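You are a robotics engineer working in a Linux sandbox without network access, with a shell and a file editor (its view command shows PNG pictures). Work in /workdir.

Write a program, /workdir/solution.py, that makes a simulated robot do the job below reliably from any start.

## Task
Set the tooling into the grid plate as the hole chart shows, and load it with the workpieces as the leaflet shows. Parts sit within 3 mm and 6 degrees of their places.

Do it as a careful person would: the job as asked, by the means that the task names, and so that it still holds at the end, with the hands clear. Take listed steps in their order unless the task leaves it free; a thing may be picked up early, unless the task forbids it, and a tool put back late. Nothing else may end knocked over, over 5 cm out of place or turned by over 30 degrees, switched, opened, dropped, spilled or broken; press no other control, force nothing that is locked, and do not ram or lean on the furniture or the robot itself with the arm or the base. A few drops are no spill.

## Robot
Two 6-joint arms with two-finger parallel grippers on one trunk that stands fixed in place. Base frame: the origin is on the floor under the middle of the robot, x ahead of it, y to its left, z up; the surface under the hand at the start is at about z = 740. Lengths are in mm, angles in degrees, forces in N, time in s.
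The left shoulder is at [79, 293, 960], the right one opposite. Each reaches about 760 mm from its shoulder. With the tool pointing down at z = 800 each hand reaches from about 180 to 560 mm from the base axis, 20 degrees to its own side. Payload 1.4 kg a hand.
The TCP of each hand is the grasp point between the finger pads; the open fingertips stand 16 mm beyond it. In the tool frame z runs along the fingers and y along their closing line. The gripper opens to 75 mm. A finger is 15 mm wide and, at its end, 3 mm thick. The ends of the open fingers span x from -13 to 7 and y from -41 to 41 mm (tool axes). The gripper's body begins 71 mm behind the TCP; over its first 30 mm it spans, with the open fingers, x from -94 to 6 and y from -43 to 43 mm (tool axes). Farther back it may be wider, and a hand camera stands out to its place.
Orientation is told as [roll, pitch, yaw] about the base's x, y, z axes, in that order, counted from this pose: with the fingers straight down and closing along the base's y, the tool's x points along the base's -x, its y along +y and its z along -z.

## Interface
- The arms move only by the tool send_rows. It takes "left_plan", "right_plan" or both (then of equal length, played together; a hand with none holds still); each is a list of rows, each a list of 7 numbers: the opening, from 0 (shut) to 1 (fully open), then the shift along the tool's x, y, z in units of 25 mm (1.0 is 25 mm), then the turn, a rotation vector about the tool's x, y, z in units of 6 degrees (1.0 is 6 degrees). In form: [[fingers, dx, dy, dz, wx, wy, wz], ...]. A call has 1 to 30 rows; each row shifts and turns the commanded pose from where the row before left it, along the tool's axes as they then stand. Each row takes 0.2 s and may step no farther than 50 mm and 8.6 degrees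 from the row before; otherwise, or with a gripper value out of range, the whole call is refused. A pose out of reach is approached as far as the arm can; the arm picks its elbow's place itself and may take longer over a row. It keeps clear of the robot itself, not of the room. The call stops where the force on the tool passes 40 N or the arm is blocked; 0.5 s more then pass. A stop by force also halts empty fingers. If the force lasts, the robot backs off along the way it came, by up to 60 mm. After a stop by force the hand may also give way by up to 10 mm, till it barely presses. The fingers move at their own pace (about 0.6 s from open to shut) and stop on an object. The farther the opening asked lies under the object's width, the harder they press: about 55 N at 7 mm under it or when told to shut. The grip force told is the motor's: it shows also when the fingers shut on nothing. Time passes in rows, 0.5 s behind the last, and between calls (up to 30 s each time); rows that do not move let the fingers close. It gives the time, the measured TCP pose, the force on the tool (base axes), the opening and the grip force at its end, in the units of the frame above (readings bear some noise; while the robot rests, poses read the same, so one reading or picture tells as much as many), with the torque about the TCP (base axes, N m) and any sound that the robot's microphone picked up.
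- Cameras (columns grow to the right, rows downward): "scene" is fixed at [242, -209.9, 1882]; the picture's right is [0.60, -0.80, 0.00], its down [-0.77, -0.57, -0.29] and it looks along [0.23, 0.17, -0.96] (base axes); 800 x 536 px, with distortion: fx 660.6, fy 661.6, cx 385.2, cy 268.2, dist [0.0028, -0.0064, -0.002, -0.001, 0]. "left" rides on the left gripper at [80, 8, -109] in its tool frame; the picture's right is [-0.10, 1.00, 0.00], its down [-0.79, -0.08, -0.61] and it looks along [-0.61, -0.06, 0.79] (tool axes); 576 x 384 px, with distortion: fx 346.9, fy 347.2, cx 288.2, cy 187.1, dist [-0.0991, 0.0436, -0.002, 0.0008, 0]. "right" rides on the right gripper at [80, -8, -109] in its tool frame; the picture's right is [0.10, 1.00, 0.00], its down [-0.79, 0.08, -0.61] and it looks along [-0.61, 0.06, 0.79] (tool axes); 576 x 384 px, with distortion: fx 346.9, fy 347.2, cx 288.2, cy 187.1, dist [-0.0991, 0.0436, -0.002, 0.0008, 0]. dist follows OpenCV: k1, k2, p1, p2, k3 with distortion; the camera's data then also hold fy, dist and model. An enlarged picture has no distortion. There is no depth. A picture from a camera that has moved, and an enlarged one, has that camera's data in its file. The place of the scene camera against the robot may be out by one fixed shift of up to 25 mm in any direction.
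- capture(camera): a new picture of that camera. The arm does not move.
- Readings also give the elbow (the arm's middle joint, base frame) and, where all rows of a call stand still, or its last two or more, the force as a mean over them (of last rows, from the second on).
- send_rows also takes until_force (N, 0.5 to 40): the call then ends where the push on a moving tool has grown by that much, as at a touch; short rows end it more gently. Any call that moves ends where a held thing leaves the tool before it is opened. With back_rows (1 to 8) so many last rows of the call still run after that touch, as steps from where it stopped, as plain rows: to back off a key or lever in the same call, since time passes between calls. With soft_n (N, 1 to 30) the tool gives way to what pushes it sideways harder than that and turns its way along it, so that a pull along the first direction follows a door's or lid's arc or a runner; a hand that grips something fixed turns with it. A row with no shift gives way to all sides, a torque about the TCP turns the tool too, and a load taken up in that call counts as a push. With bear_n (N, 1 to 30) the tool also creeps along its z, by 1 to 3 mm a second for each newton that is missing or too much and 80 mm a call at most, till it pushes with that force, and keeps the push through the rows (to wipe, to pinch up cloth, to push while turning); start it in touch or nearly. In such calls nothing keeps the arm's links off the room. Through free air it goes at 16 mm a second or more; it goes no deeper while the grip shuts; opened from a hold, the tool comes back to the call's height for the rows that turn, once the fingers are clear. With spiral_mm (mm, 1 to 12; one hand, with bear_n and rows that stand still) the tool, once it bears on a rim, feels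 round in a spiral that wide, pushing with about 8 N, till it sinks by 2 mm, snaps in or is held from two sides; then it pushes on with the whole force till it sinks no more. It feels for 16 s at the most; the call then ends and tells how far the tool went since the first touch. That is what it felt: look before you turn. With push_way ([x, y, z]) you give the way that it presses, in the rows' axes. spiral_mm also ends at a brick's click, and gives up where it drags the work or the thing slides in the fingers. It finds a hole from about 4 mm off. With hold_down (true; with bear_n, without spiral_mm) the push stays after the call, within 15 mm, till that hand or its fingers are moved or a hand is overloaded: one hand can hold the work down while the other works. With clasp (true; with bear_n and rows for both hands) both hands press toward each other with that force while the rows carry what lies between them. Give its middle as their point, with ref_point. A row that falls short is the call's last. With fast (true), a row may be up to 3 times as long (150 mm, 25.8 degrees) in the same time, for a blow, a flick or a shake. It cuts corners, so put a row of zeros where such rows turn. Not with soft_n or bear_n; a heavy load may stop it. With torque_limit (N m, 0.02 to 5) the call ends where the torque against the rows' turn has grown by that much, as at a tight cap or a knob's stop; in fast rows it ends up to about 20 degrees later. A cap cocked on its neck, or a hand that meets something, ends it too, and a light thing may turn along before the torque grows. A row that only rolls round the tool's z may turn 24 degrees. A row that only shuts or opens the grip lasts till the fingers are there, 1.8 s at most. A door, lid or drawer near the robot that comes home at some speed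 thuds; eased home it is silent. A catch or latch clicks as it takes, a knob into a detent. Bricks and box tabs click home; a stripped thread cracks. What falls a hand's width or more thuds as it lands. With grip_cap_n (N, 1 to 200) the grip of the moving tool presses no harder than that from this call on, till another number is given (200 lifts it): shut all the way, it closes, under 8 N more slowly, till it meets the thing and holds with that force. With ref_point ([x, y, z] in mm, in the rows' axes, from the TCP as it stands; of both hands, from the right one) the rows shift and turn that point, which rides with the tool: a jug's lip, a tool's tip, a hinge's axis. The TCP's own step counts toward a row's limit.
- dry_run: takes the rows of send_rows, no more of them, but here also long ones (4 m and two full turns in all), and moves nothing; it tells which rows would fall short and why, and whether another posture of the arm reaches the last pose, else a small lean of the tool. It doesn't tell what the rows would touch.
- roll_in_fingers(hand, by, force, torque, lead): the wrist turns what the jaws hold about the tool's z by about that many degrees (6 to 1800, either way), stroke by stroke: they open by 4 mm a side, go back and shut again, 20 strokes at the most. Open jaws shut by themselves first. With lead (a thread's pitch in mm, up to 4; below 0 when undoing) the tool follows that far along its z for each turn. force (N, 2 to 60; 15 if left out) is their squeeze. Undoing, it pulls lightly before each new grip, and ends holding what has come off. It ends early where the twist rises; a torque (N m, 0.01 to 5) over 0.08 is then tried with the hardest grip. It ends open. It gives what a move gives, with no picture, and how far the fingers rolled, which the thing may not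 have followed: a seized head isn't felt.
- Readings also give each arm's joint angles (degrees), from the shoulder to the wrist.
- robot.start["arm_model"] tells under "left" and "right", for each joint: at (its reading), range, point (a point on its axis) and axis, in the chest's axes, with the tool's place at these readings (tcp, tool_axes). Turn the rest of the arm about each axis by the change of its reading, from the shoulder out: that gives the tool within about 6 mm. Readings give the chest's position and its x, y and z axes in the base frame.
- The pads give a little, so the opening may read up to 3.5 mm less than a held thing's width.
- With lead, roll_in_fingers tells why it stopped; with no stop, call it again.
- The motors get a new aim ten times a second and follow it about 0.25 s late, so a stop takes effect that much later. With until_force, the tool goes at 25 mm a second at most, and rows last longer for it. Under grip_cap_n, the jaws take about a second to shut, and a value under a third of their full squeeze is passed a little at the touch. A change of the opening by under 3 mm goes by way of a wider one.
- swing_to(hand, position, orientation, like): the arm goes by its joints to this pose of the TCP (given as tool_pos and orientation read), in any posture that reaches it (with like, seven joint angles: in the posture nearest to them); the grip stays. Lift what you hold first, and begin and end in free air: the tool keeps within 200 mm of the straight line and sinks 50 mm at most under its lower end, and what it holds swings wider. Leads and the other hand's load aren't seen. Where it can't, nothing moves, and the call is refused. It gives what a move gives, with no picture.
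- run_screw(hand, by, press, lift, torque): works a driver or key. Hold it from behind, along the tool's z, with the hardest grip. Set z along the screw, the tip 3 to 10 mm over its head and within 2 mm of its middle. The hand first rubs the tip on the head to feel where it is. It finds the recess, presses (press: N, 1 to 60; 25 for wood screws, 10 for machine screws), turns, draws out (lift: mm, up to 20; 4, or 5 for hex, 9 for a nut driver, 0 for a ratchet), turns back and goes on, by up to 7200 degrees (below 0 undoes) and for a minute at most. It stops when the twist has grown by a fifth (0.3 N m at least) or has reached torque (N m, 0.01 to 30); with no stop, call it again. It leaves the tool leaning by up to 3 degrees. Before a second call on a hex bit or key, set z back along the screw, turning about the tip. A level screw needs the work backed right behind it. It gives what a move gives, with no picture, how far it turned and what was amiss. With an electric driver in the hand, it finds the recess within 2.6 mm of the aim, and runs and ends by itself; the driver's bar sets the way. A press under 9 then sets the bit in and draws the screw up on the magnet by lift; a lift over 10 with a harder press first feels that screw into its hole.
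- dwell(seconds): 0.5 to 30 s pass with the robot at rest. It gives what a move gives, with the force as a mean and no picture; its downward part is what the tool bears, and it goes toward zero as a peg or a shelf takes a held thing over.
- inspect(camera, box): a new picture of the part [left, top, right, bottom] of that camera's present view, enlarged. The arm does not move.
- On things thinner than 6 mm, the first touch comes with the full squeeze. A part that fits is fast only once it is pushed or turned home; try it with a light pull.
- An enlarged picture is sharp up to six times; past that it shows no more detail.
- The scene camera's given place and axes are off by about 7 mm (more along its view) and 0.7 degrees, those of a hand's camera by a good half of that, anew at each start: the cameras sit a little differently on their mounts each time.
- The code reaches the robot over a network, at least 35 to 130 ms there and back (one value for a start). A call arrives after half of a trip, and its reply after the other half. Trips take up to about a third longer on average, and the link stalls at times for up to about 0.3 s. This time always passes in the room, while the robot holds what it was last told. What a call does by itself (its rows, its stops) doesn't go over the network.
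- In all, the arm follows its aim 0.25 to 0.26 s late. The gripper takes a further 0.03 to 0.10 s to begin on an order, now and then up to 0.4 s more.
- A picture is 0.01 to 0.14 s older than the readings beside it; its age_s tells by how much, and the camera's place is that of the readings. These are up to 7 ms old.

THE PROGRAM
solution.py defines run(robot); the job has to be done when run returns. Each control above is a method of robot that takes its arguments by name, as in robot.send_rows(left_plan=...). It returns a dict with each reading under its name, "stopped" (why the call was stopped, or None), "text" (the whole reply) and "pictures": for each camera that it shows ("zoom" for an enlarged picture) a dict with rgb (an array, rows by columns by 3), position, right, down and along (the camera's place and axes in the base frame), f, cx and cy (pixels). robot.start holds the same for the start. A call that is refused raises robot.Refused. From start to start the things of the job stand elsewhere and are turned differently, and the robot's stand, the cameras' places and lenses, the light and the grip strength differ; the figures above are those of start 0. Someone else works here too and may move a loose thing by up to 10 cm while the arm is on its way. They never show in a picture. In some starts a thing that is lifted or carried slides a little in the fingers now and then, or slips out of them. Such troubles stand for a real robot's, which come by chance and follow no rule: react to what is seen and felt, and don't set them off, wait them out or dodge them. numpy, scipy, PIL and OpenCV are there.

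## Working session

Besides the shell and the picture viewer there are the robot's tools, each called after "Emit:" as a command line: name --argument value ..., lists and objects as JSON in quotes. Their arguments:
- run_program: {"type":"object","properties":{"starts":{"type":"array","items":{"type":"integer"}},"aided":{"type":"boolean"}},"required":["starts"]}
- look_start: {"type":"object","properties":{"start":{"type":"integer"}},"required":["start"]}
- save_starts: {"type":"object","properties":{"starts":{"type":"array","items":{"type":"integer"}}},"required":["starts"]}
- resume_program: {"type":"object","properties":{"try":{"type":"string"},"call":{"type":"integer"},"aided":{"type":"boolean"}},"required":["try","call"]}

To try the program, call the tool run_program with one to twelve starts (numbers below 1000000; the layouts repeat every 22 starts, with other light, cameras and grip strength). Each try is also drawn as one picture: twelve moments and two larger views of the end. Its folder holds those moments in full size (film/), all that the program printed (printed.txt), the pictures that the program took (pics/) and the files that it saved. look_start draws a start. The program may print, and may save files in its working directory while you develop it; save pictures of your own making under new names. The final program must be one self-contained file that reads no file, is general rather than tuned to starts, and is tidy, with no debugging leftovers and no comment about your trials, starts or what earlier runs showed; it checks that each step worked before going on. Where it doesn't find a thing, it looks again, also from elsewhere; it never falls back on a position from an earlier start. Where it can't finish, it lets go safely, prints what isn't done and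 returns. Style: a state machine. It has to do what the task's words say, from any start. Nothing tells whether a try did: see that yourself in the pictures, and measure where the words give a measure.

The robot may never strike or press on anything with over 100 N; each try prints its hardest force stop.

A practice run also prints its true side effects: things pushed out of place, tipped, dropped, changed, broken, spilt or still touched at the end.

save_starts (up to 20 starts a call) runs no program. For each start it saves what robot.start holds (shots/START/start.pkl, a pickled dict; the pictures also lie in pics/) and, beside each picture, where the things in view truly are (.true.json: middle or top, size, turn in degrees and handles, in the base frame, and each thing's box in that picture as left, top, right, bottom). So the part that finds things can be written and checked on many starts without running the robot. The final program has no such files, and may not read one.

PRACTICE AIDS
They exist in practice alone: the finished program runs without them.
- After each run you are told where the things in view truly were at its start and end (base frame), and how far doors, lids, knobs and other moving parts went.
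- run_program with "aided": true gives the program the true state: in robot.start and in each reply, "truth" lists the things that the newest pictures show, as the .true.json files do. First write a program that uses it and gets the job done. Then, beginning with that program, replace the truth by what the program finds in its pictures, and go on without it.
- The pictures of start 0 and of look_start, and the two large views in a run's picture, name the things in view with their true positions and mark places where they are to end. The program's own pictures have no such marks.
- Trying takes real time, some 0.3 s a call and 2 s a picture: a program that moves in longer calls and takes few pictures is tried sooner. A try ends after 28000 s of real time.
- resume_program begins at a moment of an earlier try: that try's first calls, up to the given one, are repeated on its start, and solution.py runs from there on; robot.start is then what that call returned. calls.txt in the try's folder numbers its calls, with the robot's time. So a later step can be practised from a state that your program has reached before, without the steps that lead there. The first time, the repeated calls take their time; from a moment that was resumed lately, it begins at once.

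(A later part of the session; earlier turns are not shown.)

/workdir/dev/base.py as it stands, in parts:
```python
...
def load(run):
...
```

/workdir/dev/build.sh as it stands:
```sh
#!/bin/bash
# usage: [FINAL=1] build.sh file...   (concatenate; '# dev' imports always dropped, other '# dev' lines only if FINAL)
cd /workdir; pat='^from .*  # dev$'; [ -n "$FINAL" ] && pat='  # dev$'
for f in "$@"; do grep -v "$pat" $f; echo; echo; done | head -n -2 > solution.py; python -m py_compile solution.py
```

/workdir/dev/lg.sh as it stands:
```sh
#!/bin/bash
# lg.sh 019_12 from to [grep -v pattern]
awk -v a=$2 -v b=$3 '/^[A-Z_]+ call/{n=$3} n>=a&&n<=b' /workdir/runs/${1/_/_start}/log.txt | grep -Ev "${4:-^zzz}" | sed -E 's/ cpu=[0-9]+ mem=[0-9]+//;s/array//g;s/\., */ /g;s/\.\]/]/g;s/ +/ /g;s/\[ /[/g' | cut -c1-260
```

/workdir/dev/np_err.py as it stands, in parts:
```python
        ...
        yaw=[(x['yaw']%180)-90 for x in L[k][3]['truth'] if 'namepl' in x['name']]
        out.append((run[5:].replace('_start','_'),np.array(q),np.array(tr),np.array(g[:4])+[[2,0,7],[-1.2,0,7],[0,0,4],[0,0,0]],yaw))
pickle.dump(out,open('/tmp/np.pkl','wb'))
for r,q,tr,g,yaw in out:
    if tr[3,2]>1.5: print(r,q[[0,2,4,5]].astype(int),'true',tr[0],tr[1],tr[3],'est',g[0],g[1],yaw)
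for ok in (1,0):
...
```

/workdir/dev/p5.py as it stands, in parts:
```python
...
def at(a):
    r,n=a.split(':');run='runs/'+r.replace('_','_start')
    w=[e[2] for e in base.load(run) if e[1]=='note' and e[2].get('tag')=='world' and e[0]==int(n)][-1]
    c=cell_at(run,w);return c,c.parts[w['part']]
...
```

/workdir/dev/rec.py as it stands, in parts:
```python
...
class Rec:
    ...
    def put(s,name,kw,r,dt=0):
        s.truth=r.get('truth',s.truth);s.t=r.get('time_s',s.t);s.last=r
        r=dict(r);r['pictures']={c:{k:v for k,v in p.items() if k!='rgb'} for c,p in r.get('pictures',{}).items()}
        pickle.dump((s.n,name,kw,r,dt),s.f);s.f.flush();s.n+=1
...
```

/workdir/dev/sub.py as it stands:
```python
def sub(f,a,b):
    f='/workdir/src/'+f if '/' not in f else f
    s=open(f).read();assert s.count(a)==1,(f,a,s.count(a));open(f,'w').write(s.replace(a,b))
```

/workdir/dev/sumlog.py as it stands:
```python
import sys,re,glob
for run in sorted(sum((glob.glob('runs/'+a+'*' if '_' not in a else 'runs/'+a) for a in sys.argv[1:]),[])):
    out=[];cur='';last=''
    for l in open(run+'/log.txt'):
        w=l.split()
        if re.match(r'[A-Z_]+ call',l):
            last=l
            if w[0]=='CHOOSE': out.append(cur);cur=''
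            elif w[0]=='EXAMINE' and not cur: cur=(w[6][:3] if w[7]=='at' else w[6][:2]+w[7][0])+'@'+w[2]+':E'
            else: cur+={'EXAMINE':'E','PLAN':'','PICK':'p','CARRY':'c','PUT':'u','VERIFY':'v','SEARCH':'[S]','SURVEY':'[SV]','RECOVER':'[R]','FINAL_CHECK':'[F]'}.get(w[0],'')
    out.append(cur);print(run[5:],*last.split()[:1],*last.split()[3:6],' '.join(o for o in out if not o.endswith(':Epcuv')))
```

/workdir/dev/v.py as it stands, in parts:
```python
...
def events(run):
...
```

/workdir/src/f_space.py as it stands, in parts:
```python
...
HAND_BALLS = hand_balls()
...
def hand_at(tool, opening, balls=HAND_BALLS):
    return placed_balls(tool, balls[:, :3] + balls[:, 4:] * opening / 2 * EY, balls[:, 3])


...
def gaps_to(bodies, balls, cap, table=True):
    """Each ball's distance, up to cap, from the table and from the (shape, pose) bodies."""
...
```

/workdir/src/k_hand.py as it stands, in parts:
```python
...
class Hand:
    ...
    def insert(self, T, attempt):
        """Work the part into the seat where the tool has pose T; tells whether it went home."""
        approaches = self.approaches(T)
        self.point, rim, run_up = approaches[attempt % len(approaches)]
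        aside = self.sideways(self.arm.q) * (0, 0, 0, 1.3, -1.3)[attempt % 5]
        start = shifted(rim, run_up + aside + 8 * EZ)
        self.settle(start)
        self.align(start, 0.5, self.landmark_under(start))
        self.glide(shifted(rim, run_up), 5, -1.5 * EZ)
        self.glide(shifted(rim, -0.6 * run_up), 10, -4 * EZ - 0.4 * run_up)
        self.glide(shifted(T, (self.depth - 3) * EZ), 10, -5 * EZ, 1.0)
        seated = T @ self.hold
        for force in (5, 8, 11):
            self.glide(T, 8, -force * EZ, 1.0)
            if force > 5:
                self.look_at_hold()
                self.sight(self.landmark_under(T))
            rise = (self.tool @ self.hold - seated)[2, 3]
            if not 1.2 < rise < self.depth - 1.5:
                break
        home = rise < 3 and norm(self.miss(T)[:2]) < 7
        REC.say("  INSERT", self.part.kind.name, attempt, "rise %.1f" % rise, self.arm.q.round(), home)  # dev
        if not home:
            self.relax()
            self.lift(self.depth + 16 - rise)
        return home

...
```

```bash
cd /workdir && sed -i 's/np.array(g\[:4\])+\[\[2,0,7\],\[-1.2,0,7\]/np.array(g[:4])+[[3,0,7],[-1.8,0,7]/; s/if tr\[3,2\]>1.5: print/if tr[3,2]>1.5 or len(out)<25: print/' dev/np_err.py; python dev/np_err.py 034 | head -12; dev/lg.sh 034_288 424 640 "glide|settle" | cut -c1-200 | head -90
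```

```text
034_285 [  6  -9 -47 -98] true [ 3.5  0.1  8.0] [ 1.5  0.3  8.0] [ 2.4 -0.8  8.0] est [ 4.2  0.1  7.1] [ 0.0  0.1  7.2] [0.0]
034_285 [  5  -9 -47 -99] true [ 0.5  0.5  2.0] [-1.5  0.6  1.0] [-0.5  0.5  1.0] est [ 0.9  0.5  2.3] [-3.1  1.2  0.2] [0.0]
034_286 [ 28 -18  15  59] true [ 2.9  0.2  8.0] [-4.3 -0.6  5.0] [-2.0 -0.6  1.0] est [ 4.8 -0.3  7.5] [-3.0 -0.4  4.3] [0.0]
034_287 [ 27 -16  17  58] true [ 2.9  0.2  8.0] [-2.0 -0.7  6.0] [-1.1 -1.1  1.0] est [ 2.5 -0.3  6.3] [-3.3 -0.3  4.3] [0.0]
034_288 [ 4 -4 49 83] true [ 6.4 -1.0  8.0] [-0.5 -0.5  2.0] [-1.5 -0.4  1.0] est [ 6.8 -0.4  7.1] [-1.1 -2.5  1.2] [0.0]
034_289 [  8 -20  28 -93] true [ 4.4 -1.1  8.0] [ 0.4 -0.6  8.0] [-0.6 -0.4  1.0] est [ 5.0 -0.3  7.4] [ 0.7 -0.0  6.3] [0.0]
034_290 [ 30 -23   9  60] true [ 1.5 -0.3 14.0] [-0.7 -0.2  1.0] [-2.0 -0.5  1.0] est [-0.7 -0.5  1.0] [-2.8 -0.5 -0.4] [0.0]
034_291 [ 36 -27  39  35] true [ 2.9 -0.3  8.0] [ 2.9 -0.3  8.0] [ 3.7 -0.8  8.0] est [ 1.4 -0.6  6.3] [ 0.9 -0.1  6.5] [0.0]
034_291 [ 36 -28  40  36] true [ 4.3 -0.0  8.0] [ 0.7  0.1  8.0] [ 0.7  0.1  1.0] est [ 2.3  0.0  7.0] [-1.9  1.2  7.1] [0.0]
034_293 [ 26 -18  19  59] true [ 0.7  0.2  5.0] [-1.6  0.2  1.0] [-1.1 -1.1  1.0] est [ 1.1  0.3  3.9] [-2.1  0.2 -0.1] [0.0]
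034_294 [ 15 -18  50  60] true [ 3.5 -0.4  8.0] [ 0.4 -0.6  8.0] [ 3.5 -0.4  8.0] est [ 2.0 -0.3  6.6] [-1.1 -0.3  6.5] [0.0]
034_294 [ 15 -18  51  62] true [ 3.5 -0.4  8.0] [ 1.6  0.1  8.0] [ 0.6  0.4  1.0] est [ 2.6 -0.2  6.6] [ 0.1 -0.1  6.8] [0.0]
CHOOSE call 424 t=685 stud at D2
EXAMINE call 424 t=685 mandrel at J6
 measure mandrel 0.82/0.53 [-212.51 93.33 17.02] [0.77 -0.11 0.31] tilt 0 2
PLAN call 430 t=703 mandrel at J6
 plan 2.1 [('right', ([50 -100 29]), ([33 57 -10 -20 -1 6]), ([-15 62 -24 -41 25 -106]))] [2.08]
PICK call 430 t=703 mandrel at J6
 sight 0.81 [0.79 0.2 -0.17] 1 q3 -11
 align -0.79
 opening 28.5 of 30
CARRY call 438 t=718 mandrel at J6
 hold 0.78 (first 0.77) [-0.36 0.11 -1.18 -1.05 -0.33 -0.35] opening 28.5
 target [50. -100. 29] True 4.7
PUT call 441 t=726 mandrel at J6
 hold 0.81 (first 0.80) [0. 0. 0. 0.08 -0. 0.08] opening 28.5
 approach cost -2.4 way 1, reverse -0.5
 sight 0.77 [-0.43 -0.24 0.13] 1 q3 -8
 align 0.08
 hold 0.80 (first 0.80) [-0.01 0.01 0.01 -0.05 0.04 0.16] opening 28.5
 sight 0.74 [0.85 1.77 2.33] 1 q3 -26
 hold 0.80 (first 0.79) [0.01 -0.01 -0.01 0.09 -0.03 -0.05] opening 28.5
 sight 0.75 [0.86 1.58 2.72] 1 q3 -26
 INSERT mandrel 0 rise 4.2 [-16. 63. -26. -40. 26. -105] False
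PUT call 456 t=750 mandrel at J6
 hold 0.79 (first 0.78) [0.02 -0.02 -0.01 0.67 0.08 -1.16] opening 28.5
 approach cost -2.4 way 1, reverse -0.5
 sight 0.77 [-0.16 -1.08 0.61] 1 q3 -7
 align 3.07
 sight 0.77 [-0.35 -1.11 0.41] 1 q3 -7
 align 1.59
 sight 0.77 [-0.65 -0.96 0.19] 1 q3 -7
 align 0.53
 sight 0.77 [-0.71 -1.03 0. ] 1 q3 -7
 align 0.02
 hold 0.80 (first 0.80) [-0.02 0.05 0. 0.19 -0.08 -0.63] opening 28.5
 sight 0.74 [0.56 1.56 2.27] 1 q3 -25
 hold 0.81 (first 0.81) [0.01 0. -0.02 0.08 0.05 -0.16] opening 28.5
 sight 0.74 [0.96 1.65 2.75] 1 q3 -26
 INSERT mandrel 1 rise 4.1 [-16. 62. -26. -40. 25. -106] False
PUT call 477 t=776 mandrel at J6
 hold 0.79 (first 0.78) [0.02 0. -0.02 0.49 -0. -1.12] opening 28.5
 approach cost -2.4 way 1, reverse -0.5
 sight 0.78 [-0.35 -0.45 0.4 ] 1 q3 -34
 align 2.32
 sight 0.77 [-0.44 -0.97 0.04] 1 q3 -35
 align 2.23
 sight 0.78 [-0.35 -1.01 -0.14] 1 q3 -34
 align 1.56
 sight 0.77 [-0.27 -1.12 0.42] 1 q3 -34
 align 0.10
 hold 0.81 (first 0.81) [-0.01 0. -0. -0.09 -0.05 0.48] opening 28.5
 sight 0.74 [0.75 1.63 2.47] 1 q3 -26
 hold 0.80 (first 0.80) [-0.01 -0.01 0.01 0.13 -0.03 -0.03] opening 28.5
 sight 0.74 [1.21 1.79 2.93] 1 q3 -27
 INSERT mandrel 2 rise 4.0 [-16. 63. -27. -39. 25. -105] False
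PUT call 498 t=804 mandrel at J6
 hold 0.78 (first 0.78) [0.01 0. 0. 0.01 0.05 -0.09] opening 28.5
 approach cost -2.4 way 1, reverse -0.5
 sight 0.79 [-0.38 -0.41 0.55] 1 q3 -6
 align 3.58
 sight 0.75 [-0.81 -1.04 0.15] 1 q3 -6
 align 1.30
 sight 0.76 [-0.59 -1.1 0.32] 1 q3 -6
 align 1.21
 sight 0.76 [-0.47 -0.94 0.3 ] 1 q3 -6
 align -0.25
 hold 0.80 (first 0.79) [0.03 0. -0.03 0.29 -0. -0.56] opening 28.5
 sight 0.74 [0.65 1.56 2.39] 1 q3 -27
 hold 0.82 (first 0.81) [0.02 0.02 0. 0.06 0.13 -0.31] opening 28.5
 sight 0.73 [1.22 1.86 3.15] 1 q3 -25
 INSERT mandrel 3 rise 4.0 [-16. 62. -25. -40. 25. -105] False
PUT call 519 t=831 mandrel at J6
 hold 0.80 (first 0.79) [-0.06 -0.04 0.06 0.41 -0.09 -0.22] opening 28.5
 approach cost -2.4 way 1, reverse -0.7
 sight 0.79 [-1.07 -0.5 0.23] 1 q3 -6
 align 4.34
 sight 0.77 [-0.68 -1.11 0.2 ] 1 q3 -6
 align 3.24
 sight 0.74 [-0.75 -0.94 0.08] 1 q3 -6
 align -1.30
 sight 0.76 [-0.61 0.76 0.31] 1 q3 -6
 align 0.57
 sight 0.76 [-1. 0.83 0.11] 1 q3 -6
 align 0.56
 sight 0.76 [-1.09 0.01 0.04] 1 q3 -6
 align 0.55
 hold 0.81 (first 0.79) [0.02 0.06 -0.01 -0.01 0.09 -0.46] opening 28.5
 sight 0.74 [0.44 1.64 2.48] 1 q3 -25
 hold 0.80 (first 0.79) [0.04 -0.04 -0.05 0.37 0.01 -0.37] opening 28.5
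 sight 0.74 [1.19 1.75 3.13] 1 q3 -26
 INSERT mandrel 4 rise 4.1 [-16. 63. -26. -40. 25. -105] False
```

```bash
cd /workdir && cat dev/tr.py; python dev/tr.py 034_288 mandrel 441 480 | cut -c1-200 | head -50; dev/lg.sh 034_288 441 457 "xxx" | cut -c1-200 | head -30;  dev/lg.sh 034_288 545 640 "glide|settle|sight|align" | cut -c1-200 | head -30
```

```text
"""tr.py 020_83 name from to : truth track"""
import sys;sys.path.insert(0,'/workdir/dev')
import base
L=base.load('runs/'+sys.argv[1].replace('_','_start'));last={};t=0
for e in L:
    t=e[3].get('time_s',t)
    if int(sys.argv[3])<=e[0]<=int(sys.argv[4]):
        for x in e[3].get('truth') or []:
            if sys.argv[2] in x['name']:
                s=(x.get('centre'),x.get('yaw'),x.get('tilt'))
                if s not in last.setdefault("l",[]): print(e[0],'t=%.0f'%t,x['name'],*s)
                last["l"].append(s)
441 t=726 ring mandrel [581.0, -329.0, 830.0] 131.0 1
441 t=726 ring mandrel [643.0, -190.0, 757.0] -168.0 0
443 t=730 ring mandrel [581.0, -330.0, 786.0] 130.0 12
445 t=731 ring mandrel [580.0, -330.0, 779.0] 130.0 12
446 t=734 ring mandrel [576.0, -330.0, 777.0] 129.0 13
447 t=737 ring mandrel [580.0, -330.0, 774.0] 130.0 0
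448 t=739 ring mandrel [580.0, -330.0, 774.0] 130.0 1
452 t=744 ring mandrel [580.0, -330.0, 774.0] 131.0 1
456 t=750 ring mandrel [580.0, -330.0, 799.0] 131.0 2
458 t=753 ring mandrel [579.0, -333.0, 782.0] 129.0 12
460 t=754 ring mandrel [578.0, -331.0, 782.0] 130.0 12
462 t=756 ring mandrel [579.0, -330.0, 782.0] 130.0 12
466 t=759 ring mandrel [579.0, -330.0, 778.0] 130.0 12
467 t=761 ring mandrel [576.0, -329.0, 777.0] 130.0 13
468 t=764 ring mandrel [580.0, -330.0, 773.0] 130.0 1
473 t=771 ring mandrel [580.0, -330.0, 773.0] 131.0 0
477 t=776 ring mandrel [580.0, -331.0, 801.0] 131.0 1
479 t=780 ring mandrel [575.0, -331.0, 786.0] 130.0 5
PUT call 441 t=726 mandrel at J6
 hold 0.81 (first 0.80) [0. 0. 0. 0.08 -0. 0.08] opening 28.5
 approach cost -2.4 way 1, reverse -0.5
 settle [-1.15 -0.58 0.61] load 0.6 -0.0
 sight 0.77 [-0.43 -0.24 0.13] 1 q3 -8
 align 0.08
 glide [-0.63 -0.03 -0.39] [0.22 0.02 -0.11] [-5.2 1.9 3.5]
 glide [2.54 0.08 -2.87] [0.06 -0.72 -0.2 ] [2.9 -0.5 3.2]
 glide [0.3 -1.68 -2.71] [-0.42 -0.03 -0.58] [-2.6 2.4 4.4]
 glide [0.69 -1.58 3.69] [-0.49 -0.32 -0.37] [0.3 0.4 6.3]
 glide [0.24 -1.7 3.06] [-0.35 -0.09 -0.13] [-2.5 1.8 9.8]
 hold 0.80 (first 0.80) [-0.01 0.01 0.01 -0.05 0.04 0.16] opening 28.5
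 sight 0.74 [0.85 1.77 2.33] 1 q3 -26
 glide [1.01 0.21 4.77] [-0.17 -0.44 0.67] [-2.2 1.8 12.1]
 hold 0.80 (first 0.79) [0.01 -0.01 -0.01 0.09 -0.03 -0.05] opening 28.5
 sight 0.75 [0.86 1.58 2.72] 1 q3 -26
 INSERT mandrel 0 rise 4.2 [-16. 63. -26. -40. 26. -105] False
 glide [1.13 0.27 4.66] [-0. -0.39 0.01] [0.2 0.2 -1.3]
PUT call 456 t=750 mandrel at J6
 hold 0.79 (first 0.78) [0.02 -0.02 -0.01 0.67 0.08 -1.16] opening 28.5
 approach cost -2.4 way 1, reverse -0.5
 settle [0.32 -0.15 1.93] load 0.6 +0.0
 sight 0.77 [-0.16 -1.08 0.61] 1 q3 -7
 align 3.07
 sight 0.77 [-0.35 -1.11 0.41] 1 q3 -7
 align 1.59
 sight 0.77 [-0.65 -0.96 0.19] 1 q3 -7
 align 0.53
 sight 0.77 [-0.71 -1.03 0. ] 1 q3 -7
 align 0.02
PUT call 545 t=862 mandrel at J6
 hold 0.80 (first 0.79) [-0.04 0.02 0.05 -0.13 -0.03 0.08] opening 28.5
 approach cost -2.4 way 1, reverse -0.6
 hold 0.81 (first 0.80) [0.03 -0.01 -0.02 0.32 0.04 -0.3 ] opening 28.5
 hold 0.80 (first 0.79) [0.03 0. -0.05 -0.21 -0.03 0.38] opening 28.5
 INSERT mandrel 5 rise 4.2 [-16. 63. -27. -39. 26. -105] False
CARRY call 570 t=891 mandrel at J6
 hold 0.80 (first 0.77) [-0.04 0.01 0.07 -0.17 0.06 0.22] opening 28.5
 target [-180. 225. 15] False 0.3
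PUT call 573 t=899 mandrel at J6
 hold 0.77 (first 0.65) [0.01 0.02 -0.04 -0.56 -0.1 1.01] opening 28.5
RECOVER call 575 t=902 mandrel at J6
SEARCH call 580 t=908 mandrel at J6
 found mandrel [-179. 301. 15] 0.74
CHOOSE call 602 t=933 mandrel at J6
EXAMINE call 602 t=933 mandrel at J6
 measure mandrel 0.80/0.51 [113.89 39.4 17.12] [0.85 -0.79 -0.39] tilt 0 2
PLAN call 607 t=953 mandrel at J6
 plan 3.4 [('right', ([50 -100 29]), ([10 64 -30 -68 2 1]), ([-4 47 1 -81 4 3]))] [3.4]
PICK call 607 t=953 mandrel at J6
 opening 28.5 of 30
CARRY call 616 t=970 mandrel at J6
 hold 0.77 (first 0.75) [0.42 0.07 -0.03 -0.74 0.36 -2.18] opening 28.5
 target [50. -100. 29] True 0.2
PUT call 619 t=975 mandrel at J6
 hold 0.78 (first 0.78) [0. -0. 0. 0.05 -0. 0.17] opening 28.5
 approach cost -2.4 way 1, reverse -1.6
 INSERT mandrel 0 rise -0.2 [-4. 47. 1. -81. 2. 0] True
VERIFY call 639 t=999 mandrel at J6
 shown mandrel at J6 0.78 [0.14 -0.3 0.4 -0.01 -0.14 0.58]
```

```bash
cd /workdir && cat dev/p5.py | head -20; cat > /tmp/a.py <<'E'
import sys;sys.path.insert(0,'/workdir/dev')
from p5 import *
c,p=at('034_288:430');a=c.arms[1];q=np.array([-16,63,-26,-40,26,-105.])
L=[e for e in base.load('runs/034_start288') if e[1]=='send_rows' and 452<=e[0]<=454]
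for e in L:
    k=[k for k in e[3] if 'right_joint' in k][0];print(e[0],e[3][k])
ev=[(n,note,V) for n,note,V,_ in events('runs/034_start288') if note['tag']=='held' and 440<n<456]
for n,note,V in ev:
    T=V[0][1]['tool'];B=hand_at(T,28.5)
    for nm,b in [(n_,x) for n_,x in c.fixtures.items()]+[(x.kind.name,x.body) for x in c.parts if x is not p]:
        g=gaps_to([b],B,30,table=False);i=g.argmin()
        if g[i]<8: print(n,nm,round(g[i],1),HAND_BALLS[i].round())
    print(note['T'][:3,3],(B[:,2]-B[:,3])[-3:])
E
python /tmp/a.py; dev/lg.sh 034_288 797 900 "glide|settle|align" | cut -c1-220 | head -40
```

```text
"""p5.py run:call ... : plans at a logged PLAN moment, draws best makeshift pinch"""
import sys;sys.path.insert(0,'/workdir/dev')
from v import *
np.set_printoptions(precision=1,suppress=True,linewidth=200)
def at(a):
    r,n=a.split(':');run='runs/'+r.replace('_','_start')
    w=[e[2] for e in base.load(run) if e[1]=='note' and e[2].get('tag')=='world' and e[0]==int(n)][-1]
    c=cell_at(run,w);return c,c.parts[w['part']]
if __name__=='__main__':
  ims=[]
  for a in sys.argv[1:]:
    c,p=at(a);print(a,p.kind.name,p.T[:3,3])
    for f in(source,lambda c,p:source(c,p,3.5),makeshift_source):
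        t=time.time();S=f(c,p)
        if not np.isfinite(S.costs).any(): print('  none');continue
        i,g=np.unravel_index(S.costs.argmin(),S.costs.shape);T,op=S.choice(c.arms[i],g);q=c.arms[i].model.angles(T)
        print('  %.1f hold %.1f reach %.1f'%(S.costs.min(),S.kind.costs[g],S.reach_cost(c.arms[i],T[None])[0]),c.arms[i].side,q.round(),'phi %.0f w %.0f'%(np.degrees(np.arcsin(T[2,1])),op-GAPE),'%.1fs'%(time.time()-t))
    for u,w in((T[:3,1],T[:3,2]),(T[:3,0],T[:3,2]),(T[:3,1],T[:3,0]),(unit(T[:3,2]*[1,1,0]),-EZ)):
        im=np.full((200,260,3),255,np.uint8);o=apply(T,9*EZ)
        for B,col in(([p.body],(0,0,255)),(fingers_at(T,op),(255,0,0)),(list(c.fixtures.values())[:2]*int(w[2]==-1),(0,150,0))):
452 [-15.8, 62.9, 0.0, 63.6, 50.4, 64.4, 105.4]
[ 51.  -99.7  89.7] [127.7 224.  224. ]
450 plate -1.5 [-4.  2. 15.  2.  1.]
[  48.7 -102.4   30.8] [ 69.2 165.1 164.9]
453 plate -1.9 [-4.  2. 15.  2.  1.]
[  48.6 -102.2   30.5] [ 68.  164.9 164.8]
CHOOSE call 797 t=1301 nameplate at A2-D3
EXAMINE call 797 t=1301 black ring at J6
 measure black ring 0.79/0.79 [-142.26 44.57 4.43] [-0.94 -0.24 1.07] tilt 179 2
PLAN call 801 t=1310 black ring at J6
 plan 1.3 [('right', ([50 -100 41]), ([18 27 40 -89 1 -2]), ([-4 54 -20 -55 3 3]))] [1.28]
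PICK call 801 t=1310 black ring at J6
 sight 0.10 [-6.64 1.76 -2.18] 12 q3 38
EXAMINE call 805 t=1317 black ring at J6
 measure black ring 0.12/0.12 [-138. 27.78 19.03] [4.26 -16.79 11.85] tilt 59 2
SEARCH call 809 t=1322 black ring at J6
 found black ring [-206. -22. 3] 0.81
CHOOSE call 834 t=1355 black ring at J6
EXAMINE call 834 t=1355 black ring at J6
 measure black ring 0.76/0.76 [-207.05 -19.18 5. ] [-0.87 2.72 1.52] tilt 179 2
PLAN call 839 t=1370 black ring at J6
 plan 1.2 [('right', ([50 -100 41]), ([6 17 55 -88 15 36]), ([-4 54 -20 -55 3 3]))] [1.22]
PICK call 839 t=1370 black ring at J6
 sight 0.73 [-0.52 0.69 1.47] 1 q3 53
 opening 35.0 of 36
CARRY call 847 t=1385 black ring at J6
 hold 0.78 (first 0.77) [-0.56 0.27 -0.02 0.01 -0.23 -0.25] opening 35.0
 target [50. -100. 41] True 0.2
PUT call 850 t=1390 black ring at J6
 hold 0.77 (first 0.76) [-0.08 0.02 0.1 -0.54 -0.02 -0.87] opening 35.0
 approach cost -2.4 way 1, reverse -1.6
 sight 0.82 [-0.76 -1.28 -0.74] 1 q3 -23
 INSERT black ring 0 rise -1.8 [-4. 54. -20. -56. 2. 2] True
VERIFY call 860 t=1408 black ring at J6
 shown black ring at J6 0.80 [0.38 -0.26 -0.64 0.03 0.9 -0.96]
CHOOSE call 861 t=1408 black ring at J6
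EXAMINE call 861 t=1408 brass ring at F5
 measure brass ring 0.79/0.79 [-78.54 -359.08 11.97] [0.14 2.84 1.17] tilt 25 2
PLAN call 865 t=1415 brass ring at F5
 plan 1.2 [('right', ([25 -25 41]), ([-46 45 17 -95 37 38]), ([5 48 -10 -60 -1 -5]))] [1.21]
PICK call 865 t=1415 brass ring at F5
 sight 0.77 [0.14 -0.34 -0.16] 1 q3 17
 opening 34.7 of 36
RECOVER call 873 t=1432 brass ring at F5
SEARCH call 878 t=1438 brass ring at F5
 found brass ring [-81. -360. 10] 0.80
```

```bash
cd /workdir && cat > /tmp/e.py <<'E'
import sys;sys.path.insert(0,'/workdir/dev')
from sub import sub
sub('k_hand.py','home = rise < 3 and','home = rise < 0.46 * self.depth and')
E
python /tmp/e.py; dev/build.sh src/*.py dev/rec.py; sed -n '453,456p' runs/034_start290/calls.txt | cut -c1-100
```

```text
453 755.8 s send_rows
454 759.6 s send_rows
455 759.6 s inspect
456 759.7 s inspect
```

Emit:
resume_program --try "034_start290" --call 453 --aided true

```text
start 290: the program crashed; ended at 756 s after 0 calls; force stops 0; side effects: none; picture: runs/035_start290/film.png
truly, at the start (base frame, mm): vee block middle [596.0, 310.0, 758.0], turned -22.0 degrees; vee block middle [318.0, -115.0, 758.0], turned -66.0 degrees; stepped shaft middle [652.0, -322.0, 752.0], turned 88.0 degrees; support stud middle [664.0, 201.0, 756.0], turned -47.0 degrees; support stud middle [541.0, 358.0, 756.0], turned -76.0 degrees; support stud middle [542.0, 298.0, 756.0], turned -34.0 degrees; support stud middle [526.0, 0.0, 756.0], turned -172.0 degrees; blank nameplate middle [530.0, -442.0, 761.0], turned -90.0 degrees; ring mandrel middle [639.0, 1.0, 757.0], turned 3.0 degrees; brass bearing ring middle [423.0, -472.0, 756.0], turned -48.0 degrees; ring mandrel middle [365.0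, 284.0, 757.0], turned 61.0 degrees; black bearing ring middle [443.0, -547.0, 747.0], turned 150.0 degrees; knob nest middle [305.0, 31.0, 752.0], turned -135.0 degrees; green knob middle [376.0, -342.0, 750.0], turned 128.0 degrees; blue knob middle [457.0, -290.0, 762.0], turned 36.0 degrees; orange knob middle [384.0, -96.0, 750.0], turned -67.0 degrees
truly, at the end (base frame, mm): vee block middle [580.0, -30.0, 770.0], turned -90.0 degrees; vee block middle [580.0, -105.0, 770.0], turned 90.0 degrees; stepped shaft middle [652.0, -322.0, 752.0], turned 88.0 degrees; support stud middle [480.0, -30.0, 768.0], turned -65.0 degrees; support stud middle [505.0, -105.0, 768.0], turned -130.0 degrees; support stud middle [505.0, -30.0, 768.0], turned -69.0 degrees; support stud middle [480.0, -105.0, 768.0], turned -125.0 degrees; blank nameplate middle [530.0, -442.0, 761.0], turned -90.0 degrees; ring mandrel middle [555.0, -155.0, 769.0], turned -22.0 degrees; ring mandrel middle [580.0, -230.0, 769.0], turned 44.0 degrees; black bearing ring middle [443.0, -547.0, 747.0], turned 150.0 degrees; knob nest middle [373.0, -111.0, 752.0], turned -141.0 degrees; green knob middle [376.0, -342.0, 750.0], turned 128.0 degrees; blue knob middle [457.0, -290.0, 762.0], turned 36.0 degrees; orange knob middle [352.0, -75.0, 750.0], turned -49.0 degrees; workpiece holder middle [530.0, -402.0, 750.0], turned -90.0 degrees
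Traceback (most recent call last):
  File "solution.py", line 2387, in run
    Job(robot).run()
    ~~~^^^^^^^
  File "solution.py", line 2121, in __init__
    self.robot, self.cell, self.steps = robot, Cell(robot), leaflet()
                                               ~~~~^^^^^^^
  File "solution.py", line 1228, in __init__
    self.rig, self.random = Rig(robot), np.random.default_rng(0)
                            ~~~^^^^^^^
  File "solution.py", line 787, in __init__
    self.arms = {side: Arm(self, side) for side in ("left", "right")}
                       ~~~^^^^^^^^^^^^
  File "solution.py", line 700, in __init__
    mount = inverse(shifted(self.reading, self.origin)) @ reported_pose(start["pictures"][side])
                                                                        ~~~~~~~~~~~~~~~~~^^^^^^
KeyError: 'left'
```

```bash
cd /workdir && cat dev/rec.py; ls dev; cat src/e_arm.py
```

```text
import sys,pickle,time,traceback
np.set_printoptions(precision=2,suppress=True,linewidth=200)
class Rec:
    def __init__(s,robot):
        global REC;REC=s;s.tag='';s.txt=open('log.txt','w')
        s.r=robot;s.start=robot.start;s.Refused=robot.Refused;s.f=open('log.pkl','wb');s.n=0;s.truth=robot.start.get('truth');s.t=0;s.put('start',{},robot.start)
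    def put(s,name,kw,r,dt=0):
        s.truth=r.get('truth',s.truth);s.t=r.get('time_s',s.t);s.last=r
        r=dict(r);r['pictures']={c:{k:v for k,v in p.items() if k!='rgb'} for c,p in r.get('pictures',{}).items()}
        pickle.dump((s.n,name,kw,r,dt),s.f);s.f.flush();s.n+=1
    def note(s,**kw):
        pickle.dump((s.n-1,'note',kw,{},0),s.f);s.f.flush()
    def say(s,*a):
        print(*a,file=s.txt,flush=True)
    def state(s,job,st):
        import resource
        s.tag=st.name;s.say('%s call %d t=%.0f cpu=%.0f mem=%d'%(st.name,s.n-1,s.t,time.process_time(),resource.getrusage(0).ru_maxrss/1024),job.place.name if job.place else '')
        c=job.cell
        if st.name in('CHOOSE','PLAN','SEARCH','SURVEY'):
            s.note(tag='world',state=st.name,m={a.side:dict(a.model.__dict__) for a in c.arms},fx={n:T for n,(_,T) in c.fixtures.items()},parts=[(p.kind.name,p.T,p.failures) for p in c.parts],greys=c.greys,tints=c.tints,mat=c.mat,
              filled=[c.parts.index(p.part) if p.part else None for p in job.places],place=job.places.index(job.place) if job.place else None,part=c.parts.index(job.part) if job.part in c.parts else None,
              arms={a.side:(a.aim,a.grip,a.load,a.q,a.slack) for a in c.arms},scene=c.rig.scene_camera)
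    def __getattr__(s,name):
        def f(**kw):
            t=time.time();r=getattr(s.r,name)(**kw);s.put(name,kw,r,time.time()-t);return r
        return f
a10.py
a3.py
a3b.py
a7.py
a9.py
base.py
bi.py
boot.py
build.sh
cal1.py
cal2.py
cal3.py
creep.py
dims.py
e1.py
e10.py
e11.py
e2.py
e3.py
e4.py
e5.py
e6.py
e7.py
e8.py
e9.py
f1.py
f2.py
far.py
found
fr.py
gl.py
hack_flat.py
ins.py
ins2.py
ins_stats.py
ks.py
lab.py
ld.py
lg.sh
lh.py
m1.py
m2.py
m3.py
m4.py
me.py
miss.py
mont.py
ms.py
np_err.py
oor.py
p1.py
p2.py
p3.py
p4.py
p5.py
p6.py
p7.py
plate0.py
plot.py
ps.py
rad.py
rec.py
replay.py
rows.pkl
rt.py
sc.py
sd.py
se.py
sub.py
sumlog.py
sv.py
t_cal.py
tab.py
tr.py
trace.py
v.py
from c_view import *  # dev
# ------------------------------------------------------------------------- arms

FULL_OPENING, TABLE_HEIGHT = 75.0, 740.0


class Stopped(Exception):
    """A move ended before its last row."""


class Arm:
    """One arm: its readings, its commanded pose and its moves through joint space."""

    FRICTION = np.array([0.3, 1.1, -0.8, 0.7, 0.65, 0.6])

    def __init__(self, rig, side):
        self.rig, self.side = rig, side
        self.sign = 1 if side == "left" else -1
        start = rig.robot.start
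        self.origin = np.array(start["chest position"]) + [*start["arm_model"][side]["point"][0][:2], 0]
        self.q, self.slack, self.grip, self.load = None, np.zeros(6), FULL_OPENING, 0.0
        self.read(start)
        self.aim = self.reading
        mount = inverse(shifted(self.reading, self.origin)) @ reported_pose(start["pictures"][side])
        self.model = Calibration(pose(p=self.origin - TABLE_HEIGHT * EZ), mount)
        self.parked = np.array([80.0 * self.sign, 0, 20, -20, 0, 0])

    def read(self, reply):
        """Take over the readings; joint angles and tool pose refine each other."""
        def value(name):
            return np.array(reply[f"{self.side}_{name}"], float)

        R = Rotation.from_euler("xyz", value("orientation"), degrees=True).as_matrix()
        q = np.delete(value("joint angles"), 2) - [0, 0, 90, 90, 90, 0]
        self.update(pose(R @ DOWN, value("tool_pos")), q * [-self.sign, 1, 1, 1, self.sign, self.sign], 1.0)
        self.opening, self.force = float(value("opening")), value("ft_force")

    def update(self, tool, q, trust):
        self.reading = shifted(tool, -self.origin)
        weight = np.repeat([0.4, 1, trust], [3, 3, 6])
        miss = np.concatenate([difference(self.reading, forward(q)), np.zeros(6)])
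        q = q + np.linalg.lstsq(np.vstack([jacobian(q), np.eye(6)]) * weight[:, None], miss * weight,
                                rcond=None)[0]
        if self.q is not None:
            self.slack = np.clip(self.slack + self.q - q, -Calibration.PLAY, Calibration.PLAY)
        self.q = q

    @property
    def tool(self):
        return self.model.tool(self.q + self.slack)

    @property
    def drag(self):
        """How far each joint trails its command while it turns."""
        return np.array([0.15, 0.27 + 0.048 * weight_torque(self.q)[1], 0.52, 0.78, 0.55, 0.5])

    @property
    def commanded(self):
        q = backward(self.aim)
        return q - strain(q, self.load * EZ)

    def play(self, postures, **options):
        """Command one posture after the other, a row each, with an allowance for the load (N)."""
        rows, postures = [], np.array(postures)
        for T in forward(postures + strain(postures, self.load * EZ)):
            step = inverse(self.aim) @ T
            shift, twist = step[:3, 3].round(1), turn_vector(step[:3, :3]).round(2)
            self.aim = self.aim @ pose(turn(twist), shift)
            rows.append([float(x) for x in (self.grip / FULL_OPENING, *shift / 25, *twist / 6)])
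        for first in range(0, len(rows), 30):
            reply = self.rig.call("send_rows", **{f"{self.side}_plan": rows[first:first + 30]}, **options)
            if reply["stopped"] or "out of reach" in reply["text"]:
                self.aim = self.reading
                raise Stopped(reply["stopped"] or "out of reach")

    def steps(self, waypoints, speed=40.0):
        """Postures for rows that pass through the waypoints at speed mm a row."""
        postures = [self.commanded]
        for q in waypoints:
            line = np.linspace(postures[-1], q, 13)
            T = forward(line)
            move = difference(T[1:], T[:-1]) * 12
            count = max(norm(move[:, :3]).max() / speed, norm(move[:, 3:]).max() / min(8, speed / 2), 1)
            postures += list(np.linspace(postures[-1], q, int(np.ceil(count)) + 1)[1:])
        return postures[1:]

    def move(self, *waypoints, speed=40.0):
        self.play(self.steps(waypoints, speed) + [waypoints[-1]])

    def anchor(self):
        """Set the commanded pose absolutely, which ends the drift of relative rows."""
        angles = Rotation.from_matrix(self.aim[:3, :3] @ DOWN).as_euler("xyz", degrees=True).round(1)
        position = (self.aim[:3, 3] + self.origin).round(1)
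        try:
            self.rig.call("swing_to", hand=self.side, position=position.tolist(), orientation=angles.tolist())
        except self.rig.robot.Refused:
            return
        self.aim = pose(Rotation.from_euler("xyz", angles, degrees=True).as_matrix() @ DOWN,
                        position - self.origin)

    def set_grip(self, opening, **options):
        self.grip = float(np.clip(opening, 0, FULL_OPENING))
        self.play([self.commanded], **options)


class Rig:
    """The robot's two arms and three cameras."""

    def __init__(self, robot):
        self.robot = robot
        self.arms = {side: Arm(self, side) for side in ("left", "right")}
        self.scene_camera = shifted(reported_pose(robot.start["pictures"]["scene"]), -TABLE_HEIGHT * EZ)

    def call(self, control, **arguments):
        reply = getattr(self.robot, control)(**arguments)
        for arm in self.arms.values():
            arm.read(reply)
        return reply

    def other(self, arm):
        return self.arms["right" if arm.side == "left" else "left"]

    def move_frame(self, T):
        self.scene_camera = T @ self.scene_camera
        for arm in self.arms.values():
            arm.model = Calibration(T @ arm.model.given_base, arm.model.given_mount)

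    def camera_pose(self, camera):
        arm = self.arms.get(camera)
        return arm.tool @ arm.model.mount if arm else self.scene_camera

    def look(self, camera, points=None, margin=0.0):
        """A picture of the whole view, or one enlarged to the points with a margin (mm)."""
        whole = View(self.robot.start["pictures"][camera], camera, self.camera_pose(camera))
        middle, half = whole.size / 2, whole.size / 2
        if points is not None:
            points = np.reshape(points, (-1, 3))
            pad = (margin * whole.f / np.maximum(whole.depth(points), 30))[:, None]
            low, high = (whole.project(points) - pad).min(0), (whole.project(points) + pad).max(0)
            half = half * np.clip(((high - low) / whole.size).max(), 1 / 6, 1)
            flat = ((low + high) / 2 - whole.middle) / whole.f
            bulge = self.robot.start["pictures"][camera]["dist"][0] * min(flat @ flat, 0.7)
            middle = np.clip(whole.middle + flat * whole.f * (1 + bulge), half, whole.size - half)
        return self.inspect(camera, np.ravel([middle - half, middle + half] / whole.size))

    def inspect(self, camera, shares):
        """An enlarged picture of a box that is given in shares of the whole view."""
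        size = self.robot.start["pictures"][camera]["rgb"].shape[1::-1]
        box = np.round(np.multiply(shares, 2 * size)).astype(int).tolist()
        picture = self.robot.inspect(camera=camera, box=box)["pictures"]["zoom"]
        arm = self.arms.get(camera)
        if arm:
            arm.update(reported_pose(picture) @ inverse(arm.model.given_mount), arm.q, 0.1)
        view = View(picture, camera, self.camera_pose(camera))
        view.own_hand = fingers_at(arm.tool, arm.opening + 0.6) if arm else []
        REC.note(view=view.T, tag=REC.tag, tool=arm and arm.tool, op=arm and arm.opening)  # dev
        return view


def looking_at(arm, target, azimuth, elevation, distance, lift=12.0, roll=0.0):
    """Tool poses whose camera sees target, lift degrees off its axis, away from the fingers."""
    R = rz(azimuth) @ ry(elevation)
    axes = R @ rx(roll) @ ry(-np.asarray(lift)) @ np.array([[0, 0, 1], [1, 0, 0], [0, 1, 0.0]])
    return pose(axes, target - R[..., 0] * np.asarray(distance)[..., None]) @ inverse(arm.model.mount)
```

```bash
cd /workdir && python - <<'E'
import sys,pickle;sys.path.insert(0,'dev')
from sub import sub
print(list(pickle.load(open('runs/035_start290/log.pkl','rb'))[3]))
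sub('dev/rec.py',"s.t=0;s.put('start',{},robot.start)","""s.t=0
        if len(s.start['pictures'])<3: s.start=dict(s.start,pictures={c:robot.capture(camera=c)['pictures'][c] for c in('left','right','scene')})
        s.put('start',{},s.start)""")
E
dev/build.sh src/*.py dev/rec.py; cat dev/base.py | head -30
```

```text
['stopped', 'text', 'time_s', 'left_tool_pos', 'left_orientation', 'left_ft_force', 'left_torque', 'left_opening', 'left_gripper_force', 'left_joint angles', 'left_elbow', 'right_tool_pos', 'right_orientation', 'right_ft_force', 'right_torque', 'right_opening', 'right_gripper_force', 'right_joint angles', 'right_elbow', "right joints allow a turn about the tool's z of", 'chest position', 'chest axes', 'truth', 'pictures', 'arm_model']
import numpy as np, cv2, pickle, time
from scipy.spatial.transform import Rotation
np.set_printoptions(precision=2,suppress=True,linewidth=200)
def rot(v): return cv2.Rodrigues(np.asarray(v,float))[0]
def rvec(R): return Rotation.from_matrix(R).as_rotvec()
def pose(R,p):
    T=np.eye(4);T[:3,:3]=R;T[:3,3]=p;return T
def inv(T): return pose(T[:3,:3].T,-T[:3,:3].T@T[:3,3])
DOWN=np.diag([-1.,1,-1])
def Rz(d): return rot([0,0,np.radians(d)])
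def Ry(d): return rot([0,np.radians(d),0])
def Rx(d): return rot([np.radians(d),0,0])
def toolR(yaw,tilt,roll=0): return Rz(yaw)@Ry(-tilt)@DOWN@Rz(roll)
SG={'left':1,'right':-1}
Q0=np.array([0,0,90,90,90,0.])
LO=np.array([-148,-88,2,-88,2,-118.]);HI=np.array([173,118,175,88,178,118.])
def chain(h):
    s=SG[h]
    P=np.array([[60,300*s,-40.9],[80,300*s,0],[80,300*s,264],[325,300*s,324.05],[364.5,300*s,250],[325,300*s,214.7]])+[0,0,959.9]
    A=np.array([[0,0,-s],[0,1,0],[0,1,0],[0,1,0],[s,0,0],[0,0,s]],float)
    return P,A,pose(DOWN,[281,300*s,83.73+959.9])
def fk(h,q,full=False):
    P,A,M=chain(h);T=np.eye(4);ps=[];ax=[]
    for p,a,d in zip(P,A,np.radians(q-Q0)):
        ps.append(T[:3,:3]@p+T[:3,3]);ax.append(T[:3,:3]@a)
        R=rot(a*d);T=T@pose(R,p-R@p)
    return (T@M,np.array(ps),np.array(ax)) if full else T@M
def ik(h,T,q=None,n=40):
    q=np.array([0,20,90,60,90,0.]) if q is None else np.array(q,float)
    for i in range(n):
```

Emit:
resume_program --try "034_start290" --call 453 --aided true

```text
start 290: the program ran to its end; ended at 1581 s after 582 calls; force stops 0; side effects: none; picture: runs/036_start290/film.png
truly, at the start (base frame, mm): vee block middle [596.0, 310.0, 758.0], turned -22.0 degrees; vee block middle [318.0, -115.0, 758.0], turned -66.0 degrees; stepped shaft middle [652.0, -322.0, 752.0], turned 88.0 degrees; support stud middle [664.0, 201.0, 756.0], turned -47.0 degrees; support stud middle [541.0, 358.0, 756.0], turned -76.0 degrees; support stud middle [542.0, 298.0, 756.0], turned -34.0 degrees; support stud middle [526.0, 0.0, 756.0], turned -172.0 degrees; blank nameplate middle [530.0, -442.0, 761.0], turned -90.0 degrees; ring mandrel middle [639.0, 1.0, 757.0], turned 3.0 degrees; brass bearing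 ring middle [423.0, -472.0, 756.0], turned -48.0 degrees; ring mandrel middle [365.0, 284.0, 757.0], turned 61.0 degrees; black bearing ring middle [443.0, -547.0, 747.0], turned 150.0 degrees; knob nest middle [305.0, 31.0, 752.0], turned -135.0 degrees; green knob middle [376.0, -342.0, 750.0], turned 128.0 degrees; blue knob middle [457.0, -290.0, 762.0], turned 36.0 degrees; orange knob middle [384.0, -96.0, 750.0], turned -67.0 degrees
truly, at the end (base frame, mm): vee block middle [580.0, -30.0, 770.0], turned -90.0 degrees; vee block middle [580.0, -105.0, 770.0], turned 90.0 degrees; stepped shaft middle [580.0, -69.0, 785.0], turned -90.0 degrees; support stud middle [505.0, -105.0, 768.0], turned -130.0 degrees; support stud middle [505.0, -30.0, 768.0], turned -69.0 degrees; blank nameplate middle [492.0, -68.0, 779.0], turned 89.0 degrees; ring mandrel middle [555.0, -155.0, 769.0], turned -22.0 degrees; brass bearing ring middle [555.0, -155.0, 781.0], turned -150.0 degrees; ring mandrel middle [580.0, -230.0, 769.0], turned 42.0 degrees; black bearing ring middle [580.0, -230.0, 781.0], turned -155.0 degrees; knob nest middle [480.0, -193.0, 764.0], turned -90.0 degrees; green knob middle [479.0, -157.0, 779.0], turned -134.0 degrees; blue knob middle [479.0, -192.0, 779.0], turned 77.0 degrees; orange knob middle [479.0, -228.0, 779.0], turned -38.0 degrees
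All parts are in place.
```

```bash
cd /workdir; python dev/sumlog.py 036 | cut -c1-400; awk '/^[A-Z]+ call/{on=($0~/knob nest/)} on' runs/036_start290/log.txt | grep -vE "settle|align" | sed 's/array//g; s/  */ /g' | cut -c1-230 | head -50; python dev/v.py 036_290:meas:nest:0:4 036_290:held:nest:0:4
```

```text
036_start290 FINISH t=1575 cpu=129 mem=346 [SV][SV] veb@254:E veb@259:E stu@263:E stu@267:E stu@271:E stu@275:E man@279:E man@283:E knn@287:EpcuEpcuv [F]
EXAMINE call 287 t=1137 cpu=83 mem=346 knob nest at F2-J2
 measure knob nest 0.80/0.60 [-156.98 19.87 11.85] [-0.25 0.84 1.31] tilt 180 2
PLAN call 291 t=1142 cpu=83 mem=346 knob nest at F2-J2
 plan 16.7 [('right', ([-260., -355., 55.]), ([ 30., 29., 64., -147., 7., 7.]), ([-58., 51., 1., -20., 18., -25.])), ('right', ([-50., -62., 24.]), ([ -9., 16., 68., -107., -65., -67.]), ([ 0., 46., 5., -53., 23., -89.]))] [ inf 1
PICK call 291 t=1142 cpu=92 mem=346 knob nest at F2-J2
 sight 0.76 [ 0.16 -0.25 0.14] 1 q3 65
 glide [0.76 0.22 2.29] [0.05 0.02 0.08] [-2.7 -0.5 6.8]
 narrowed
 glide [1.8 0.23 2.36] [ 0.31 -0.43 0.08] [-0.5 -1.1 3.6]
 opening 37.2 of 38
 glide [2.16 0.07 5.19] [ 0.59 -1.04 -0.02] [ 1.8 1.3 -1.3]
CARRY call 300 t=1166 cpu=92 mem=346 knob nest at F2-J2
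 hold 0.76 (first 0.75) [-0.45 0.99 0.54 0.02 0.57 -0.12] opening 37.2
 target [-260. -355. 55.] False 0.6
PUT call 303 t=1174 cpu=93 mem=346 knob nest at F2-J2
 hold 0.71 (first 0.70) [ 0.08 -0.06 -0.11 -0.05 0.02 0.02] opening 37.2
 glide [-0.02 0.75 2.95] [ 0.07 -0.16 -0.04] [-0.2 1.2 1.5]
 glide [-0.14 -0. 0.06] [0.02 0.02 0. ] [-0.4 0.9 0.3]
 glide [-0.66 -0.09 -1.67] [ 0.3 0.17 -0.07] [-0.5 0.3 -0.8]
EXAMINE call 310 t=1186 cpu=94 mem=346 knob nest at F2-J2
 route risk 2
 measure knob nest 0.81/0.36 [-260.08 -355.15 54.99] [-0.08 -0.15 -0.01] tilt 90 2
PLAN call 314 t=1192 cpu=94 mem=346 knob nest at F2-J2
 plan 2.1 [('right', ([-50., -62., 24.]), ([ -9., 16., 68., -107., -66., -66.]), ([ 0., 46., 5., -53., 23., -89.]))] [2.05]
PICK call 314 t=1192 cpu=95 mem=346 knob nest at F2-J2
 sight 0.82 [-0.06 -0.5 -0.41] 1 q3 67
 glide [-1.71 -0.45 0.04] [ 0.15 -0.01 0. ] [-0.9 1.3 2.2]
 opening 37.6 of 38
 glide [ 4.48 -0.97 3.29] [-0.48 -1.37 -0.09] [ 1.7 1.4 -0.2]
CARRY call 322 t=1208 cpu=95 mem=346 knob nest at F2-J2
 hold 0.76 (first 0.76) [-0.76 0.93 -0.03 -0.49 0.18 0.04] opening 37.6
 target [-50. -62. 24.] True 0.7
PUT call 325 t=1214 cpu=95 mem=346 knob nest at F2-J2
 hold 0.83 (first 0.83) [ 0.03 -0.09 0.06 0.31 -0.21 0.11] opening 37.6
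 approach cost -2.4 way 1, reverse -1.6
 sight 0.85 [-0.9 1.51 -0.39] 1 q3 19
 sight 0.85 [-0.87 1.44 -0.13] 1 q3 19
 glide [-1.44 -0.53 -0.72] [-0.04 0.33 -0.11] [-4.7 -0.5 2.7]
 glide [ 3.4 -0.88 -4.57] [-0.2 -1.07 -0.02] [5.4 0.9 0.2]
 glide [ 1.25 -3.26 -5.19] [-1.47 -0.66 -0.09] [ 1.5 3.5 -0.4]
 glide [ 1.14 -3.28 -1.41] [-1.48 -0.11 -0.2 ] [2. 1.2 3.5]
 INSERT knob nest 0 rise -0.4 [ 0. 46. 5. -53. 22. -89.] True
 glide [-1.71 0.05 -1.8 ] [-0. 0.55 -0. ] [ 0.8 0.8 -1.4]
VERIFY call 337 t=1232 cpu=96 mem=346 knob nest at F2-J2
 shown knob nest at F2-J2 0.85 [-0.03 -0. -0.06 0.12 -0.01 0.16]
CHOOSE call 338 t=1232 cpu=96 mem=346 knob nest at F2-J2
pics 272 269
pics 272 269
```

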